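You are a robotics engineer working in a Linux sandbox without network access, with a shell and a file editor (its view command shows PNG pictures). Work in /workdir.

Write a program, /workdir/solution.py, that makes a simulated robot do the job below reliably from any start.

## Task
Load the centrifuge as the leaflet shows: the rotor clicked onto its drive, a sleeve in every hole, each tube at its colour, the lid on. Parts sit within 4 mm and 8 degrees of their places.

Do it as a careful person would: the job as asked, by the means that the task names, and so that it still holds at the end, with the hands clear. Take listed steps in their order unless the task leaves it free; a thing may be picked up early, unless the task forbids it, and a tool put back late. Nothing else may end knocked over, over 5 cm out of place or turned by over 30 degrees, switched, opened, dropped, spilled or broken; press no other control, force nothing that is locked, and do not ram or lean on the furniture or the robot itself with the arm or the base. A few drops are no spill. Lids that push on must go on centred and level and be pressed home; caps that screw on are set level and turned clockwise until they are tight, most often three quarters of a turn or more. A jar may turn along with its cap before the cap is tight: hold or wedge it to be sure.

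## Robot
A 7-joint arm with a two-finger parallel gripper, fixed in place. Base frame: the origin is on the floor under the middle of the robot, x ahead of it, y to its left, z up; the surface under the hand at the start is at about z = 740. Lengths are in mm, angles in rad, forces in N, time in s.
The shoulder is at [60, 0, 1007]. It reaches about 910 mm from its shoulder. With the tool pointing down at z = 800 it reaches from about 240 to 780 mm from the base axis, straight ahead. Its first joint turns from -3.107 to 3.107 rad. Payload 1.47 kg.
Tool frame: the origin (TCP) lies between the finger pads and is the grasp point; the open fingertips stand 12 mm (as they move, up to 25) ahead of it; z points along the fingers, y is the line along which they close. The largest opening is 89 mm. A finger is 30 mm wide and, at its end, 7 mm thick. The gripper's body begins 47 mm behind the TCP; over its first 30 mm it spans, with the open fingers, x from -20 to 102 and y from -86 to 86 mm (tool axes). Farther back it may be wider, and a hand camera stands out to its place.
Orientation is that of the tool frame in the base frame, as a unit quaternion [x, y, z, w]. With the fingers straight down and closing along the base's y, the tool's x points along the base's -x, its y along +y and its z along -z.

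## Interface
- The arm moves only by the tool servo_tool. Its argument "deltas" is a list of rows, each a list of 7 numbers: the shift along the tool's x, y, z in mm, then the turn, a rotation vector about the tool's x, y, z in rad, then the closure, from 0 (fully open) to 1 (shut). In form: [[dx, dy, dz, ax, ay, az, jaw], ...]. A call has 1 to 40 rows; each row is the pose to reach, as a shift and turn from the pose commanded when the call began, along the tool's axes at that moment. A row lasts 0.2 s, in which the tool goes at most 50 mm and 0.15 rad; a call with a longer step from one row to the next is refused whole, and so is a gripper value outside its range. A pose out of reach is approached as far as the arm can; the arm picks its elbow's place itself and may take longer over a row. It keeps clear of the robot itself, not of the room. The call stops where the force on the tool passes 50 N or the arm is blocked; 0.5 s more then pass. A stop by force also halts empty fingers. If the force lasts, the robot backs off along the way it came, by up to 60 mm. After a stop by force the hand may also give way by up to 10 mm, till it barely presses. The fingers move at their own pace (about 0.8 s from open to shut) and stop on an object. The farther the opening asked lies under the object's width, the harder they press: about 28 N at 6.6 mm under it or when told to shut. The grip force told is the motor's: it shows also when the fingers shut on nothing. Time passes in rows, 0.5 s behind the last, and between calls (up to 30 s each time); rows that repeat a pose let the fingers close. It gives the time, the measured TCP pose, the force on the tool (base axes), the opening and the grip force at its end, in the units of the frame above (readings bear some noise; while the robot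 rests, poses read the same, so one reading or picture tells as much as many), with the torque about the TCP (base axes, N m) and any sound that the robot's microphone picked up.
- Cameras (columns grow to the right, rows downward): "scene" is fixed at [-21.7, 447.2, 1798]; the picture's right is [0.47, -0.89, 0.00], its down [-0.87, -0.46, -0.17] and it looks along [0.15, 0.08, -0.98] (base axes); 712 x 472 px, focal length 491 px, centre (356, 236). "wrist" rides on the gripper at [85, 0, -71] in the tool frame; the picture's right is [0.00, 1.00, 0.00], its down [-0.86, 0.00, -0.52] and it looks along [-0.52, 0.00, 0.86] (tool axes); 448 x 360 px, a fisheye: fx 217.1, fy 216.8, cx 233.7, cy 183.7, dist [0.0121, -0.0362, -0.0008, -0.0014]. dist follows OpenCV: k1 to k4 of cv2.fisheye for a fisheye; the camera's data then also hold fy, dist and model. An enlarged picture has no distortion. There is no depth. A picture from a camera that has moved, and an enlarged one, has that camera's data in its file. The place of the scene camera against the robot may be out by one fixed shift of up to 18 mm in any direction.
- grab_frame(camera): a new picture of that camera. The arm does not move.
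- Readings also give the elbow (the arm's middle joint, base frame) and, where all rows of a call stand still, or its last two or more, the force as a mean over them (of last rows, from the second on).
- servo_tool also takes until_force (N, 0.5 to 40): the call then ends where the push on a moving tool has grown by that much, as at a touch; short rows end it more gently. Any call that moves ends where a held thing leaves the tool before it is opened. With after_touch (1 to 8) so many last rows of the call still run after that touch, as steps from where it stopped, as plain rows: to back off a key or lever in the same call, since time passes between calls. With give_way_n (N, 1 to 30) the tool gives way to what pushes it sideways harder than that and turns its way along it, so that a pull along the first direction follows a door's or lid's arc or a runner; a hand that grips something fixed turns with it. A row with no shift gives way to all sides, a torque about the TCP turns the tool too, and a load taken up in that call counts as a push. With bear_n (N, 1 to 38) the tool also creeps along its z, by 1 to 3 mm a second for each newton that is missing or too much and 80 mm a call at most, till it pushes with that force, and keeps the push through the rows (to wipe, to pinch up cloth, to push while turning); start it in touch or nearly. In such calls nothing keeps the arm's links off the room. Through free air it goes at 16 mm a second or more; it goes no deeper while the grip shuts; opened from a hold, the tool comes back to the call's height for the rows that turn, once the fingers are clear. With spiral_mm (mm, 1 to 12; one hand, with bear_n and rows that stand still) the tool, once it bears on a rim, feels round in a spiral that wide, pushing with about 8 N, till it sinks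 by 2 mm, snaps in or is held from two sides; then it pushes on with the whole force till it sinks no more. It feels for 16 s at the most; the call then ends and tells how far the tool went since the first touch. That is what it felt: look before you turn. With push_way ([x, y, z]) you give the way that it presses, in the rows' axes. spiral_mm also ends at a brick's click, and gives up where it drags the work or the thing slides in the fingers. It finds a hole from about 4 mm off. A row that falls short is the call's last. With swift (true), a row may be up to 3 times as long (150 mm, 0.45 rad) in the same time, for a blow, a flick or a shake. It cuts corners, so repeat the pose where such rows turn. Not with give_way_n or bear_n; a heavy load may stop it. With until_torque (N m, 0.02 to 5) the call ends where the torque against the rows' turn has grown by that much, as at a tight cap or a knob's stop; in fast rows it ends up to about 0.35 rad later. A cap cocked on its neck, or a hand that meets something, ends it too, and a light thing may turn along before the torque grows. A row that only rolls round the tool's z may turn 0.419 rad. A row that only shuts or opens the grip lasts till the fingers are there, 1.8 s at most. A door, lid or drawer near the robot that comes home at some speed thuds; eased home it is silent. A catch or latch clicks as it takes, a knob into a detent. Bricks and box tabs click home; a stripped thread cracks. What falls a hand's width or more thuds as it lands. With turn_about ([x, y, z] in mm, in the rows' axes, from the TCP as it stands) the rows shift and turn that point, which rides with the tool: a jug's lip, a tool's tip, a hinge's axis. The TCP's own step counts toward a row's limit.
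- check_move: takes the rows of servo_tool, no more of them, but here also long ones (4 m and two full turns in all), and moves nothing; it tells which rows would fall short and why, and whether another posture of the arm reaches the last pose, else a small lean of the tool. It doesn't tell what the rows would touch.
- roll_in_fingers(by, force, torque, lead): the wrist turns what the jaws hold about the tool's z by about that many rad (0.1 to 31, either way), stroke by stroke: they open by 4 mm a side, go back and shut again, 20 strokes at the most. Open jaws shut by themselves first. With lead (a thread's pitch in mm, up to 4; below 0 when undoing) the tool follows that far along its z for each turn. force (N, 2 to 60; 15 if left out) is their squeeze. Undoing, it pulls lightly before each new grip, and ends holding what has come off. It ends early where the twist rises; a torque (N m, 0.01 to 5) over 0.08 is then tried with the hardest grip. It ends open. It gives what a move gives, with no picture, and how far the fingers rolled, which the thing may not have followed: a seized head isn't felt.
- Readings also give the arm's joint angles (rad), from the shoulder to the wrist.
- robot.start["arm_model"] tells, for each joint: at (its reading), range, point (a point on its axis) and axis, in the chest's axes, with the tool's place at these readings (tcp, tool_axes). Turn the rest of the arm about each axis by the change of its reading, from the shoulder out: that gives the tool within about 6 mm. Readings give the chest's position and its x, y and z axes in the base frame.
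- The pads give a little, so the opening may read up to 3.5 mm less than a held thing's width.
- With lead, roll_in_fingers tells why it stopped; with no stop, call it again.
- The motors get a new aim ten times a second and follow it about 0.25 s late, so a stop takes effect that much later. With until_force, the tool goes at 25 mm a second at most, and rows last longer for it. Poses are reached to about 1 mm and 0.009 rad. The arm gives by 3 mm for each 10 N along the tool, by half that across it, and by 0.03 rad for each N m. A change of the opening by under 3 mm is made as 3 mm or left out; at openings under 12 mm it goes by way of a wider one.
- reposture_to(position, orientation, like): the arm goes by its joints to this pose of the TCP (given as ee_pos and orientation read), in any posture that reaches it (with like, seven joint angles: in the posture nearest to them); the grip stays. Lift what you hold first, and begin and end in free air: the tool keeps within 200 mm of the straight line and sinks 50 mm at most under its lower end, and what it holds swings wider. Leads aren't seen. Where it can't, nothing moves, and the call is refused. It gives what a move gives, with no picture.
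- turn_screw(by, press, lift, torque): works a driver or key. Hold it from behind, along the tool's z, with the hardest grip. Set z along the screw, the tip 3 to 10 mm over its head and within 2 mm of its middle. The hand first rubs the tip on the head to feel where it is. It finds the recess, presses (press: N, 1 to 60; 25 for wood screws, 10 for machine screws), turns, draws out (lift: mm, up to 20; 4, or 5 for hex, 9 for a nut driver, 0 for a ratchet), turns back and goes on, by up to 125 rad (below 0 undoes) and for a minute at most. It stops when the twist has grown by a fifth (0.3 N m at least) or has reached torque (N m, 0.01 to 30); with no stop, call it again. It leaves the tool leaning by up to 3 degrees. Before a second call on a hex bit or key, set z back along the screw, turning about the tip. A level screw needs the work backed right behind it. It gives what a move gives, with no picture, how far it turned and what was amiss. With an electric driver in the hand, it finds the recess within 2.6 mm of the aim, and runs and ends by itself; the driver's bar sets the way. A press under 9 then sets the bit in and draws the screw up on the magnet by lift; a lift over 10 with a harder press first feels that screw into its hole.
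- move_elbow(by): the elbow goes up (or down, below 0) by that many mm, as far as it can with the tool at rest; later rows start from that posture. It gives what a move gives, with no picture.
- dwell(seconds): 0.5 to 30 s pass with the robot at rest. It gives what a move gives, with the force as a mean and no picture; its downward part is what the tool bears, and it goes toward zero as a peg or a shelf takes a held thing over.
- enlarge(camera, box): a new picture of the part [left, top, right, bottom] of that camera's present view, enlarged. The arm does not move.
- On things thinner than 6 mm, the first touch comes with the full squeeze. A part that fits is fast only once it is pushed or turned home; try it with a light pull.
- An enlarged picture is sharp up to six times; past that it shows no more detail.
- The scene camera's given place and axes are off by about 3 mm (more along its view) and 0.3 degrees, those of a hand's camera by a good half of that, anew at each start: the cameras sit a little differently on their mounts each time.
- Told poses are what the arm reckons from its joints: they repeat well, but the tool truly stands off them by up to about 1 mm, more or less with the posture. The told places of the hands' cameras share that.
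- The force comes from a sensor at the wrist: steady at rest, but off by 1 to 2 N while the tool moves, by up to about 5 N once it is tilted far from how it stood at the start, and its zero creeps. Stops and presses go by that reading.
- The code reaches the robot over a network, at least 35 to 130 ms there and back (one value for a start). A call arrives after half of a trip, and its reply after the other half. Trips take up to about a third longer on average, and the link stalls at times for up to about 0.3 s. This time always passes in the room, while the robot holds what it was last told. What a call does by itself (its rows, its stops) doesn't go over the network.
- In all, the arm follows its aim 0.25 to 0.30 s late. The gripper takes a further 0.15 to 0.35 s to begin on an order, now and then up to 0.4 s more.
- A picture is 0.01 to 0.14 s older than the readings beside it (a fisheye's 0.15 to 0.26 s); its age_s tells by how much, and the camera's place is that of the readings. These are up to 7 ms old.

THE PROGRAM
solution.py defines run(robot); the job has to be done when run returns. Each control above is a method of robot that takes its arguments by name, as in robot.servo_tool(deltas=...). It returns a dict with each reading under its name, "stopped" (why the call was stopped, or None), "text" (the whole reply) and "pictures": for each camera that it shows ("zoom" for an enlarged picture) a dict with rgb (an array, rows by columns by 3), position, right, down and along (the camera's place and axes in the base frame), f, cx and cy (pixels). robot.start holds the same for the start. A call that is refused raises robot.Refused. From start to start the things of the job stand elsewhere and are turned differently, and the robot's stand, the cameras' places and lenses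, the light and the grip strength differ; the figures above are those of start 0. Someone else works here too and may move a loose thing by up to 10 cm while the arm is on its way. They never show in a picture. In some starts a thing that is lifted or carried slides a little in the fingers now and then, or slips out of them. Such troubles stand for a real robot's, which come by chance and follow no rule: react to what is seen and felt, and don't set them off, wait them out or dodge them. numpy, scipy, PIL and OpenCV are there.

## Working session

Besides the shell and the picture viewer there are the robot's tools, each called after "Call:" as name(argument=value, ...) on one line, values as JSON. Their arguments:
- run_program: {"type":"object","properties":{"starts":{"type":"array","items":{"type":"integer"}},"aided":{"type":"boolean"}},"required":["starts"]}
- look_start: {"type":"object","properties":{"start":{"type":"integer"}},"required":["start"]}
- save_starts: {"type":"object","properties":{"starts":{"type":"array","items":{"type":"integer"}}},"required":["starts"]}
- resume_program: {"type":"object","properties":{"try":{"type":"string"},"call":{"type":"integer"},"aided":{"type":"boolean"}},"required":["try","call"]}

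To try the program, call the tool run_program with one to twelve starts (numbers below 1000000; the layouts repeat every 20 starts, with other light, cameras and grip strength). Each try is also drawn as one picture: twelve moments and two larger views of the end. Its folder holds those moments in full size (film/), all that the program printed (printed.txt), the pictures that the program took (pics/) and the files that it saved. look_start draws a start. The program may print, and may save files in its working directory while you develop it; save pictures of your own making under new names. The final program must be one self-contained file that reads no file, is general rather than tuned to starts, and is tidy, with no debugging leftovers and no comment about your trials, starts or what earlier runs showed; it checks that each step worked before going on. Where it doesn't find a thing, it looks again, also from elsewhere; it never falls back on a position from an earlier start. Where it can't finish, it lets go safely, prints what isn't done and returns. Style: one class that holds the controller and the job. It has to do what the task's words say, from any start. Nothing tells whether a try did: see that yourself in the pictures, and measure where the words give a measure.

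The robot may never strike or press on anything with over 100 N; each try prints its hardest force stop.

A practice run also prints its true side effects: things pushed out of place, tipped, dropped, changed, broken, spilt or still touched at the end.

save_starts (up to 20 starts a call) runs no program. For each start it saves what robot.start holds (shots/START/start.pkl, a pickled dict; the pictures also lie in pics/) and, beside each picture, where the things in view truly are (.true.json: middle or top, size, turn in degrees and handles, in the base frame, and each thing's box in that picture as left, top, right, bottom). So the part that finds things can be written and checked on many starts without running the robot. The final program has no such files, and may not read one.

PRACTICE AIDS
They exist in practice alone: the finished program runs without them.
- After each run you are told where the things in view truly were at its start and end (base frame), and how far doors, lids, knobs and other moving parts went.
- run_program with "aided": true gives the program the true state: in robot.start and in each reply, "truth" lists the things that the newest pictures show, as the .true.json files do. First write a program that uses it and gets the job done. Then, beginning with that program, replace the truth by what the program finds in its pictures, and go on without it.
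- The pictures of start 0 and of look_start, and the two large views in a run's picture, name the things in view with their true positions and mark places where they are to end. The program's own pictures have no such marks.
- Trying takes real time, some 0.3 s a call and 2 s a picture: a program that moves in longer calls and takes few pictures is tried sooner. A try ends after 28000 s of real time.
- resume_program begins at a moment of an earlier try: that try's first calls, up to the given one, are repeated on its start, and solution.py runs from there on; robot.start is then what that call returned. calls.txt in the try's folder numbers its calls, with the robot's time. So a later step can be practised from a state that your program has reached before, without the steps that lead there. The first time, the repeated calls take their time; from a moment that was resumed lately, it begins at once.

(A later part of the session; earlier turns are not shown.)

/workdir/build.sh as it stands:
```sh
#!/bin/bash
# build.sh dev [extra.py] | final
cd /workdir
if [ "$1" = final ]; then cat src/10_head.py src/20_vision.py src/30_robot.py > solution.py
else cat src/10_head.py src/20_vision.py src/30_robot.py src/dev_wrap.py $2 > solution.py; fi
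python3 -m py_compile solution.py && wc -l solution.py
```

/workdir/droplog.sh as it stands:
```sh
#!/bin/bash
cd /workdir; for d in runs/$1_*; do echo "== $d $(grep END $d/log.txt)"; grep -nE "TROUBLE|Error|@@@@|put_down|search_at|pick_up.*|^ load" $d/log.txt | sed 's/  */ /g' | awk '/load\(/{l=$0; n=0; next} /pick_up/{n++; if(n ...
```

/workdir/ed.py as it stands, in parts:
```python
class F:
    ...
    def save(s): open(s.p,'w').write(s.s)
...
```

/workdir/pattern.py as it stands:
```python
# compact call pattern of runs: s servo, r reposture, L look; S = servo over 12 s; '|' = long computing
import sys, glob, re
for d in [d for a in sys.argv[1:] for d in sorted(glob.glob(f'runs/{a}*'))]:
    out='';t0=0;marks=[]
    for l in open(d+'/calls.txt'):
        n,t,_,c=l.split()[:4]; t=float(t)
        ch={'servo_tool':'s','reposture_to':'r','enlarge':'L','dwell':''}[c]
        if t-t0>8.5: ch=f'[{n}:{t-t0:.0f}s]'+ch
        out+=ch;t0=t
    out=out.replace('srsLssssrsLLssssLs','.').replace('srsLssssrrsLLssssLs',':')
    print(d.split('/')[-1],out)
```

```bash
cd /workdir && ./build.sh final; cmp solution.py keep/v5.py && echo final restored; for s in 502 505; do echo == $s; grep -E "^ *#(3[7-9]|4[0-9]|5[0-8]) (servo|repos)|TROUBLE|HELD|look_closely" runs/041_start$s/log.txt | sed 's/  */ /g' | cut -c1-200 | head -20; done
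```

```text
1350 solution.py
final restored
== 502
 look_closely(<rotor [104.8 659.3 780.7] ax[ 0 0 -100] yaw-25.8 s=0.99>)
 #39 servo t=61.9 p=[105.6, 660.0, 790.5] F=[0.4, 0.2, 0.4] w=43.9 {'until_force': 5.0} 
 #40 servo t=63.6 p=[105.7, 660.0, 790.6] F=[0.9, 0.2, 0.6] w=29.5 
 #41 servo t=65.4 p=[105.7, 659.2, 850.8] F=[0.4, 0.2, -1.9] w=29.5 
 #42 servo t=66.6 p=[105.1, 659.8, 943.6] F=[0.4, -0.2, 0.1] w=0.0 stopped in row 3: the held thing left the tool; the commanded pose is heard: thud 
 !!!!!! TROUBLE it left the fingers
 #43 repos t=68.0 p=[89.4, 582.0, 1091.2] F=[0.2, 0.0, 0.7] w=0.0 q[146 20 7 150 -2 124 56] dq0.07
 #46 servo t=72.2 p=[89.8, 582.2, 1091.1] F=[0.3, -0.2, 0.4] w=43.6 
 #47 repos t=73.5 p=[106.0, 660.5, 912.8] F=[0.3, 0.1, 0.0] w=43.6 q[148 74 3 114 -2 126 44] dq0.03
 #48 servo t=74.9 p=[105.5, 660.8, 829.0] F=[0.5, -0.1, 0.5] w=43.6 
 look_closely(<rotor [106. 660.6 780.4] ax[ 0 0 -100] yaw-28.3 s=0.99>)
 #51 servo t=78.2 p=[107.3, 661.0, 791.1] F=[0.3, 0.2, 0.0] w=43.6 {'until_force': 5.0} 
 #52 servo t=80.0 p=[107.1, 660.9, 791.0] F=[0.1, 0.1, 0.4] w=29.5 
 #53 servo t=81.9 p=[107.3, 661.3, 850.5] F=[-0.1, -0.3, -1.8] w=29.5 
 #54 servo t=83.8 p=[107.0, 660.9, 942.5] F=[0.3, -0.4, -1.7] w=29.5 
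 #55 repos t=85.8 p=[332.0, 579.3, 943.5] F=[0.4, 0.0, -1.5] w=29.5 q[113 62 1 124 0 128 140] dq0.01
 #56 servo t=86.6 p=[332.5, 580.4, 910.1] F=[0.5, 0.5, -0.4] w=29.5 
 HELD rotor shift [ 0.9 0.8 -0.2] turn [ 0.1 -0.4 0. ] pitch -0
== 505
 look_closely(<rotor [ 96.1 654.2 780.5] ax[ 0 0 -100] yaw-30.7 s=0.98>)
 #39 servo t=62.1 p=[96.1, 653.6, 790.7] F=[-0.6, 0.2, 0.1] w=43.5 {'until_force': 5.0} 
 #40 servo t=64.0 p=[96.1, 653.5, 790.8] F=[-0.4, 0.0, 0.1] w=29.6 
 #41 servo t=65.8 p=[96.3, 653.8, 850.8] F=[-0.5, -0.1, -2.4] w=29.6 
 #42 servo t=67.8 p=[95.6, 653.6, 942.8] F=[-0.3, -0.2, -2.0] w=29.6 
 #43 repos t=69.9 p=[331.7, 580.6, 944.4] F=[-0.5, 0.0, -1.9] w=29.6 q[112 63 2 123 -2 129 -68] dq0.02
 #44 servo t=70.8 p=[331.8, 581.4, 911.7] F=[-0.3, 0.5, 0.0] w=29.6 
 #45 servo t=72.4 p=[333.8, 578.8, 904.4] F=[0.2, 0.1, -1.8] w=29.6 
 HELD rotor shift [ 0.1 0.6 -0.1] turn [ 0.1 0.1 -0. ] pitch 0
 #48 servo t=74.7 p=[332.2, 580.5, 908.2] F=[-0.1, 0.0, -2.0] w=29.6 
 #49 servo t=77.4 p=[332.8, 580.4, 878.4] F=[-0.1, 0.2, -2.1] w=29.6 {'until_force': 5.0} stopped in row 11: the force on the tool changed by as much as was ask 
 #50 servo t=78.3 p=[332.6, 580.2, 881.0] F=[-0.4, -0.1, -2.0] w=29.6 
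 #51 servo t=85.2 p=[332.6, 579.8, 867.3] F=[0.7, 0.4, -0.5] w=29.6 {'bear_n': 4.0} stopped in row 6: it sank and bears again, or is held from two sides; 
 #52 servo t=86.1 p=[332.5, 579.8, 868.4] F=[0.7, 0.6, -2.0] w=29.6 
 #53 servo t=88.0 p=[332.6, 580.3, 867.2] F=[-3.5, -7.3, 13.4] w=29.6 {'bear_n': 15.0} 
 #54 servo t=89.8 p=[332.6, 580.3, 867.0] F=[-6.1, -13.0, 23.3] w=29.6 {'bear_n': 26.0} 
 #55 servo t=91.7 p=[332.6, 580.1, 865.6] F=[-7.3, -16.2, 28.1] w=29.6 {'bear_n': 30.0} heard: snap 
 #56 servo t=93.5 p=[332.6, 580.2, 865.7] F=[-1.1, -1.3, -1.1] w=29.6 {'bear_n': 1.0} 
 #57 servo t=94.7 p=[332.6, 580.2, 865.7] F=[-1.4, -1.4, -2.3] w=29.6 {'until_force': 6.0} stopped in row 3: the force on the tool changed by as much as was aske 
 #58 servo t=96.4 p=[332.5, 580.2, 865.6] F=[-0.1, 0.2, 0.3] w=36.7 
```

Call:
run_program(starts=[510,511,512,513,514,515,516,517,518,519], aided=false)

```text
start 510: the program ran to its end; ended at 467 s after 343 calls; force stops 0; side effects: none; picture: runs/042_start510/film.png
truly, at the start (base frame, mm): tube sleeve middle [212.0, 331.0, 771.0], turned 0.0 degrees; red sample tube middle [580.0, 377.0, 785.0], turned -50.0 degrees; tube sleeve middle [470.0, 284.0, 775.0], turned -50.0 degrees; yellow sample tube middle [513.0, 381.0, 785.0], turned -50.0 degrees; tube sleeve middle [432.0, 230.0, 771.0], turned 82.0 degrees; blue sample tube middle [573.0, 311.0, 785.0], turned -50.0 degrees; tube sleeve middle [477.0, 350.0, 775.0], turned -50.0 degrees; red sample tube middle [543.0, 346.0, 785.0], turned -50.0 degrees; tube sleeve middle [506.0, 315.0, 775.0], turned -50.0 degrees; yellow sample tube middle [609.0, 342.0, 785.0], turned -50.0 degrees; tube sleeve middle [536.0, 280.0, 775.0],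 turned -50.0 degrees; blue sample tube middle [550.0, 412.0, 785.0], turned -50.0 degrees; centrifuge lid middle [250.0, 658.0, 777.0], turned -41.0 degrees; centrifuge rotor middle [112.0, 498.0, 761.0], turned -40.0 degrees; bench centrifuge middle [332.0, 438.0, 796.0], turned -45.0 degrees; black banana plug middle [-5.0, 580.0, 747.0], turned -45.0 degrees
truly, at the end (base frame, mm): centrifuge lid middle [333.0, 439.0, 882.0], turned -42.0 degrees; bench centrifuge middle [332.0, 438.0, 796.0], turned -45.0 degrees; centrifuge tube rack middle [524.0, 330.0, 755.0], turned -50.0 degrees; leaflet middle [604.0, 675.0, 873.0], turned -46.0 degrees

start 511: the program ran to its end; ended at 544 s after 359 calls; force stops 0; side effects: none; picture: runs/042_start511/film.png
truly, at the start (base frame, mm): tube sleeve middle [327.0, 208.0, 771.0], turned 161.0 degrees; red sample tube middle [576.0, 18.0, 785.0], turned -94.0 degrees; tube sleeve middle [336.0, 68.0, 771.0], turned 24.0 degrees; yellow sample tube middle [531.0, 67.0, 785.0], turned -94.0 degrees; tube sleeve middle [343.0, -47.0, 771.0], turned 85.0 degrees; blue sample tube middle [525.0, -25.0, 785.0], turned -94.0 degrees; tube sleeve middle [483.0, 70.0, 775.0], turned -94.0 degrees; red sample tube middle [528.0, 21.0, 785.0], turned -94.0 degrees; tube sleeve middle [480.0, 24.0, 775.0], turned -94.0 degrees; yellow sample tube middle [573.0, -28.0, 785.0], turned -94.0 degrees; tube sleeve middle [478.0, -22.0, 775.0], turned -94.0 degrees; blue sample tube middle [579.0, 64.0, 785.0], turned -94.0 degrees; centrifuge lid middle [610.0, 452.0, 777.0], turned -90.0 degrees; centrifuge rotor middle [396.0, 447.0, 761.0], turned 77.0 degrees; bench centrifuge middle [495.0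, 225.0, 796.0], turned -90.0 degrees; centrifuge tube rack middle [504.0, 22.0, 755.0], turned -94.0 degrees
truly, at the end (base frame, mm): centrifuge lid middle [496.0, 225.0, 882.0], turned -90.0 degrees; bench centrifuge middle [495.0, 225.0, 796.0], turned -90.0 degrees; centrifuge tube rack middle [503.0, 22.0, 755.0], turned -94.0 degrees; leaflet middle [841.0, 298.0, 873.0], turned -89.0 degrees

start 512: the program ran to its end; ended at 475 s after 351 calls; force stops 0; side effects: none; picture: runs/042_start512/film.png
truly, at the start (base frame, mm): tube sleeve middle [453.0, 217.0, 771.0], turned 145.0 degrees; red sample tube middle [690.0, 84.0, 785.0], turned -87.0 degrees; tube sleeve middle [437.0, 119.0, 771.0], turned -42.0 degrees; yellow sample tube middle [640.0, 128.0, 785.0], turned -87.0 degrees; tube sleeve middle [490.0, 57.0, 771.0], turned -11.0 degrees; blue sample tube middle [645.0, 36.0, 785.0], turned -87.0 degrees; tube sleeve middle [592.0, 126.0, 775.0], turned -87.0 degrees; red sample tube middle [642.0, 82.0, 785.0], turned -87.0 degrees; tube sleeve middle [594.0, 80.0, 775.0], turned -87.0 degrees; yellow sample tube middle [693.0, 38.0, 785.0], turned -87.0 degrees; tube sleeve middle [597.0, 34.0, 775.0], turned -87.0 degrees; blue sample tube middle [688.0, 130.0, 785.0], turned -87.0 degrees; centrifuge lid middle [694.0, 490.0, 777.0], turned 91.0 degrees; centrifuge rotor middle [479.0, 486.0, 761.0], turned -95.0 degrees; bench centrifuge middle [595.0, 275.0, 796.0], turned -90.0 degrees; centrifuge tube rack middle [618.0, 81.0, 755.0], turned -87.0 degrees
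truly, at the end (base frame, mm): centrifuge lid middle [596.0, 275.0, 882.0], turned 91.0 degrees; bench centrifuge middle [595.0, 275.0, 796.0], turned -90.0 degrees; centrifuge tube rack middle [617.0, 81.0, 755.0], turned -87.0 degrees; leaflet middle [953.0, 298.0, 873.0], turned -92.0 degrees

start 513: the program ran to its end; ended at 473 s after 343 calls; force stops 0; side effects: none; picture: runs/042_start513/film.png
truly, at the start (base frame, mm): tube sleeve middle [304.0, -34.0, 771.0], turned -177.0 degrees; red sample tube middle [535.0, -146.0, 785.0], turned -91.0 degrees; tube sleeve middle [391.0, -143.0, 775.0], turned -91.0 degrees; yellow sample tube middle [487.0, -99.0, 785.0], turned -91.0 degrees; tube sleeve middle [259.0, -97.0, 771.0], turned 15.0 degrees; blue sample tube middle [486.0, -191.0, 785.0], turned -91.0 degrees; tube sleeve middle [439.0, -98.0, 775.0], turned -91.0 degrees; red sample tube middle [487.0, -145.0, 785.0], turned -91.0 degrees; tube sleeve middle [439.0, -144.0, 775.0], turned -91.0 degrees; yellow sample tube middle [534.0, -192.0, 785.0], turned -91.0 degrees; tube sleeve middle [438.0, -190.0, 775.0], turned -91.0 degrees; blue sample tube middle [535.0, -100.0, 785.0], turned -91.0 degrees; centrifuge lid middle [575.0, 291.0, 777.0], turned -90.0 degrees; centrifuge rotor middle [352.0, 294.0, 761.0], turned -100.0 degrees; bench centrifuge middle [445.0, 75.0, 796.0], turned -90.0 degrees; centrifuge tube rack middle [463.0, -145.0, 755.0], turned -91.0 degrees
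truly, at the end (base frame, mm): centrifuge lid middle [445.0, 76.0, 882.0], turned -90.0 degrees; bench centrifuge middle [445.0, 75.0, 796.0], turned -90.0 degrees; centrifuge tube rack middle [462.0, -145.0, 755.0], turned -91.0 degrees; leaflet middle [791.0, 111.0, 873.0], turned -88.0 degrees

start 514: the program ran to its end; ended at 494 s after 344 calls; force stops 0; side effects: none; picture: runs/042_start514/film.png
truly, at the start (base frame, mm): tube sleeve middle [429.0, 127.0, 771.0], turned 101.0 degrees; red sample tube middle [675.0, 69.0, 785.0], turned -84.0 degrees; tube sleeve middle [532.0, 54.0, 775.0], turned -84.0 degrees; yellow sample tube middle [623.0, 110.0, 785.0], turned -84.0 degrees; tube sleeve middle [422.0, 72.0, 771.0], turned 2.0 degrees; blue sample tube middle [632.0, 19.0, 785.0], turned -84.0 degrees; tube sleeve middle [575.0, 105.0, 775.0], turned -84.0 degrees; red sample tube middle [628.0, 64.0, 785.0], turned -84.0 degrees; tube sleeve middle [580.0, 59.0, 775.0], turned -84.0 degrees; yellow sample tube middle [680.0, 24.0, 785.0], turned -84.0 degrees; tube sleeve middle [585.0, 14.0, 775.0], turned -84.0 degrees; blue sample tube middle [670.0, 115.0, 785.0], turned -84.0 degrees; centrifuge lid middle [699.0, 476.0, 777.0], turned -91.0 degrees; centrifuge rotor middle [488.0, 490.0, 761.0], turned -99.0 degrees; tin lid middle [560.0, -190.0, 757.0], turned -90.0 degrees; centrifuge tube rack middle [604.0, 62.0, 755.0], turned -84.0 degrees
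truly, at the end (base frame, mm): centrifuge lid middle [596.0, 275.0, 882.0], turned -90.0 degrees; bench centrifuge middle [595.0, 275.0, 796.0], turned -90.0 degrees; centrifuge tube rack middle [603.0, 62.0, 755.0], turned -84.0 degrees; leaflet middle [940.0, 285.0, 873.0], turned -87.0 degrees

start 515: the program ran to its end; ended at 482 s after 362 calls; force stops 0; side effects: none; picture: runs/042_start515/film.png
truly, at the start (base frame, mm): tube sleeve middle [233.0, 352.0, 771.0], turned 105.0 degrees; red sample tube middle [504.0, 482.0, 785.0], turned -35.0 degrees; tube sleeve middle [368.0, 279.0, 771.0], turned -111.0 degrees; yellow sample tube middle [439.0, 470.0, 785.0], turned -35.0 degrees; tube sleeve middle [352.0, 229.0, 771.0], turned -140.0 degrees; blue sample tube middle [514.0, 417.0, 785.0], turned -35.0 degrees; tube sleeve middle [411.0, 431.0, 775.0], turned -35.0 degrees; red sample tube middle [476.0, 443.0, 785.0], turned -35.0 degrees; tube sleeve middle [449.0, 404.0, 775.0], turned -35.0 degrees; yellow sample tube middle [542.0, 456.0, 785.0], turned -35.0 degrees; tube sleeve middle [486.0, 377.0, 775.0], turned -35.0 degrees; blue sample tube middle [467.0, 509.0, 785.0], turned -35.0 degrees; centrifuge lid middle [240.0, 786.0, 777.0], turned -40.0 degrees; centrifuge rotor middle [77.0, 626.0, 761.0], turned -137.0 degrees; bench centrifuge middle [297.0, 544.0, 796.0], turned -45.0 degrees; black banana plug middle [-41.0, 686.0, 747.0], turned -45.0 degrees
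truly, at the end (base frame, mm): centrifuge lid middle [298.0, 545.0, 882.0], turned -39.0 degrees; bench centrifuge middle [297.0, 544.0, 796.0], turned -45.0 degrees; centrifuge tube rack middle [461.0, 422.0, 755.0], turned -35.0 degrees; leaflet middle [601.0, 761.0, 873.0], turned -46.0 degrees

start 516: the program ran to its end; ended at 477 s after 351 calls; force stops 0; side effects: none; picture: runs/042_start516/film.png
truly, at the start (base frame, mm): tube sleeve middle [247.0, 293.0, 771.0], turned 175.0 degrees; red sample tube middle [504.0, 409.0, 785.0], turned -43.0 degrees; tube sleeve middle [406.0, 303.0, 775.0], turned -43.0 degrees; yellow sample tube middle [438.0, 405.0, 785.0], turned -43.0 degrees; tube sleeve middle [383.0, 239.0, 771.0], turned -100.0 degrees; blue sample tube middle [505.0, 342.0, 785.0], turned -43.0 degrees; tube sleeve middle [405.0, 370.0, 775.0], turned -43.0 degrees; red sample tube middle [471.0, 374.0, 785.0], turned -43.0 degrees; tube sleeve middle [439.0, 338.0, 775.0], turned -43.0 degrees; yellow sample tube middle [538.0, 378.0, 785.0], turned -43.0 degrees; tube sleeve middle [499.0, 264.0, 771.0], turned 72.0 degrees; blue sample tube middle [470.0, 440.0, 785.0], turned -43.0 degrees; centrifuge lid middle [233.0, 693.0, 777.0], turned -45.0 degrees; centrifuge rotor middle [69.0, 553.0, 761.0], turned -30.0 degrees; black banana plug middle [-41.0, 616.0, 747.0], turned -45.0 degrees; black banana plug middle [-72.0, 647.0, 747.0], turned -45.0 degrees
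truly, at the end (base frame, mm): centrifuge lid middle [297.0, 474.0, 882.0], turned -45.0 degrees; bench centrifuge middle [297.0, 474.0, 796.0], turned -45.0 degrees; centrifuge tube rack middle [454.0, 355.0, 755.0], turned -43.0 degrees; leaflet middle [560.0, 687.0, 873.0], turned -48.0 degrees

start 517: the program ran to its end; ended at 478 s after 345 calls; force stops 0; side effects: none; picture: runs/042_start517/film.png
truly, at the start (base frame, mm): tube sleeve middle [246.0, -209.0, 771.0], turned 174.0 degrees; red sample tube middle [351.0, -436.0, 785.0], turned -134.0 degrees; tube sleeve middle [190.0, -289.0, 771.0], turned 54.0 degrees; yellow sample tube middle [348.0, -370.0, 785.0], turned -134.0 degrees; tube sleeve middle [138.0, -363.0, 771.0], turned 81.0 degrees; blue sample tube middle [284.0, -436.0, 785.0], turned -134.0 degrees; tube sleeve middle [314.0, -336.0, 775.0], turned -134.0 degrees; red sample tube middle [316.0, -403.0, 785.0], turned -134.0 degrees; tube sleeve middle [282.0, -369.0, 775.0], turned -134.0 degrees; yellow sample tube middle [319.0, -469.0, 785.0], turned -134.0 degrees; tube sleeve middle [218.0, -450.0, 771.0], turned -65.0 degrees; blue sample tube middle [383.0, -403.0, 785.0], turned -134.0 degrees; centrifuge lid middle [674.0, -180.0, 777.0], turned -135.0 degrees; centrifuge rotor middle [512.0, -46.0, 761.0], turned 43.0 degrees; black banana plug middle [580.0, 76.0, 747.0], turned -135.0 degrees; black banana plug middle [611.0, 107.0, 747.0], turned -135.0 degrees
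truly, at the end (base frame, mm): centrifuge lid middle [439.0, -262.0, 882.0], turned -135.0 degrees; bench centrifuge middle [438.0, -262.0, 796.0], turned -135.0 degrees; centrifuge tube rack middle [299.0, -385.0, 755.0], turned -134.0 degrees; leaflet middle [652.0, -513.0, 873.0], turned -138.0 degrees

start 518: the program ran to its end; ended at 530 s after 383 calls; force stops 0; side effects: none; picture: runs/042_start518/film.png
truly, at the start (base frame, mm): tube sleeve middle [274.0, 387.0, 771.0], turned 28.0 degrees; red sample tube middle [558.0, 472.0, 785.0], turned -46.0 degrees; tube sleeve middle [337.0, 341.0, 771.0], turned -6.0 degrees; yellow sample tube middle [491.0, 472.0, 785.0], turned -46.0 degrees; tube sleeve middle [387.0, 271.0, 771.0], turned -7.0 degrees; blue sample tube middle [555.0, 406.0, 785.0], turned -46.0 degrees; tube sleeve middle [457.0, 439.0, 775.0], turned -46.0 degrees; red sample tube middle [523.0, 439.0, 785.0], turned -46.0 degrees; tube sleeve middle [488.0, 406.0, 775.0], turned -46.0 degrees; yellow sample tube middle [589.0, 439.0, 785.0], turned -46.0 degrees; tube sleeve middle [520.0, 373.0, 775.0], turned -46.0 degrees; blue sample tube middle [526.0, 505.0, 785.0], turned -46.0 degrees; centrifuge lid middle [285.0, 768.0, 777.0], turned -46.0 degrees; centrifuge rotor middle [142.0, 589.0, 761.0], turned -49.0 degrees; bench centrifuge middle [368.0, 544.0, 796.0], turned -45.0 degrees; centrifuge tube rack middle [506.0, 422.0, 755.0], turned -46.0 degrees
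truly, at the end (base frame, mm): centrifuge lid middle [368.0, 545.0, 882.0], turned -46.0 degrees; bench centrifuge middle [368.0, 544.0, 796.0], turned -45.0 degrees; centrifuge tube rack middle [505.0, 421.0, 755.0], turned -46.0 degrees; leaflet middle [547.0, 822.0, 873.0], turned -46.0 degrees

start 519: the program ran to its end; ended at 495 s after 345 calls; force stops 0; side effects: none; picture: runs/042_start519/film.png
truly, at the start (base frame, mm): tube sleeve middle [414.0, 68.0, 771.0], turned -120.0 degrees; red sample tube middle [591.0, 21.0, 785.0], turned -90.0 degrees; tube sleeve middle [346.0, 2.0, 771.0], turned -70.0 degrees; yellow sample tube middle [543.0, 67.0, 785.0], turned -90.0 degrees; tube sleeve middle [390.0, -61.0, 771.0], turned 17.0 degrees; blue sample tube middle [542.0, -25.0, 785.0], turned -90.0 degrees; tube sleeve middle [495.0, 67.0, 775.0], turned -90.0 degrees; red sample tube middle [543.0, 21.0, 785.0], turned -90.0 degrees; tube sleeve middle [495.0, 21.0, 775.0], turned -90.0 degrees; yellow sample tube middle [590.0, -25.0, 785.0], turned -90.0 degrees; tube sleeve middle [494.0, -25.0, 775.0], turned -90.0 degrees; blue sample tube middle [591.0, 67.0, 785.0], turned -90.0 degrees; centrifuge lid middle [599.0, 430.0, 777.0], turned -88.0 degrees; centrifuge rotor middle [370.0, 434.0, 761.0], turned -97.0 degrees; tin lid middle [460.0, -240.0, 757.0], turned -90.0 degrees; centrifuge tube rack middle [519.0, 21.0, 755.0], turned -90.0 degrees
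truly, at the end (base frame, mm): centrifuge lid middle [496.0, 225.0, 882.0], turned -88.0 degrees; bench centrifuge middle [495.0, 225.0, 796.0], turned -90.0 degrees; centrifuge tube rack middle [518.0, 21.0, 755.0], turned -90.0 degrees; leaflet middle [831.0, 251.0, 873.0], turned -86.0 degrees
```

```bash
cd /workdir; cat runs/042_start*/printed.txt; python3 pattern.py 042 | sed 's/srsLsssssrsLLssssLs/,/g; s/^\(042_start...\) rLrLrLrLrLrLrLrLrL/\1 /'; python3 - <<'E'
import glob
from PIL import Image, ImageDraw
ds=sorted(glob.glob('runs/042_start*'))+['runs/040_start503']
W=240; im=Image.new('RGB',(W*4,W*3))
for i,d in enumerate(ds):
    ps=sorted(glob.glob(d+'/pics/*_zoom.png'),key=lambda p:int(p.split('/')[-1].split('_')[0]))
    p=Image.open(ps[-6 if '503' in d else -4]).convert('RGB').resize((W,W),Image.LANCZOS)
    ImageDraw.Draw(p).text((3,3),d.split('/')[-1],fill=(255,255,0)); im.paste(p,(W*(i%4),W*(i//4)))
im.save('tmp/prelid.png')
E
cmp solution.py keep/v5.py && cmp solution.py runs/042_start519/solution.py && echo same
```

```text
042_start510 rLrLsrsLssssrsLsssssssssssrL.rsLssssrsLLssssLs.rsLssssrsLLssssLs........srsLssssrsLssssrLs
042_start511 rLrLrLrLrLrLrsLrLrLrLrLsrsLssssrsLsssssssssssrL.rsLssssrsLLssssLs.srsLsssssrsLLsss[146:22s]ssssLsssrsLssssrsLLsss[172:22s]ssssLsssrsLssssrsLLsss[198:23s]ssssLss.....,srsLssssrsLssssrLs
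042_start512 rLrLsrsLssssrsLsssssssssrL.rsLssssrsLLssssLs.,srsLsssssrsLLssssL......srsLssssrrsLLsLLssssLssrsLsssssrsLssssrLs
042_start513 rLsrsLssssrsLssssssssrL.rsLssssrsLLssssLs..srsLsssssrsLLssssL.rsLssssrsLLssssLssrsLssssrsLLsLLssssLs.,..srsLssssrsLssssrLs
042_start514 rLrLsrsLssssrsLsssssssssrL.rsLssssrsLLssssLs..,rsLsssssrsLLssssLs,.....srsLssssrsLssssrLs
042_start515 rLrLsrsLsssssrsLsssssssssrLsrsLsssssrsLLssssLrLsrsLsssssrsLLssssLrL,,,,rsLsssssrsLLssssLs.srsLsssssrrsLLssssLs,:,srsLsssssrsLssssrLs
042_start516 rLrLsrsLssssrsLsssssssssssrL.rsLssssrsLLssssLs,srsLsssssrsLLsssssssLs,....,..srsLssssrsLssssrLs
042_start517 rLrLsrsLssssrsLssssssssrL.rsLsssssrsLLssssLs..srsLssssrsLLsss[164:22s]ssssLss.rsLssssrsLLssssLs.....srsLssssrsLssssrLs
042_start518 rLrLsrsLssssrsLssssssssssssrL.rsLsssssrsLLssssLrL.rsLssssrsLLssssLs..srsLssssrssLLssssLs..:srsLssssrrLrsssssrLrLrL[313:9s].,srsLsssssrsLssssrLs
042_start519 rLrLsrsLssssrsLsssssssssssrL.rsLssssrsLLssssLs....,.....srsLssssrsLssssrLs
same
```

View /workdir/tmp/prelid.png

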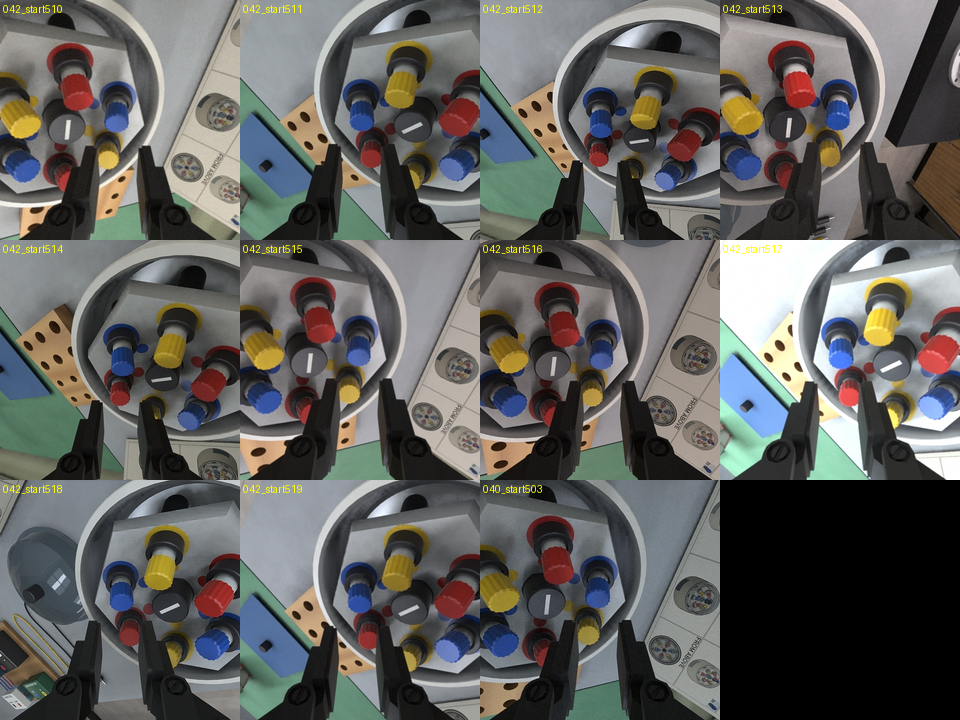

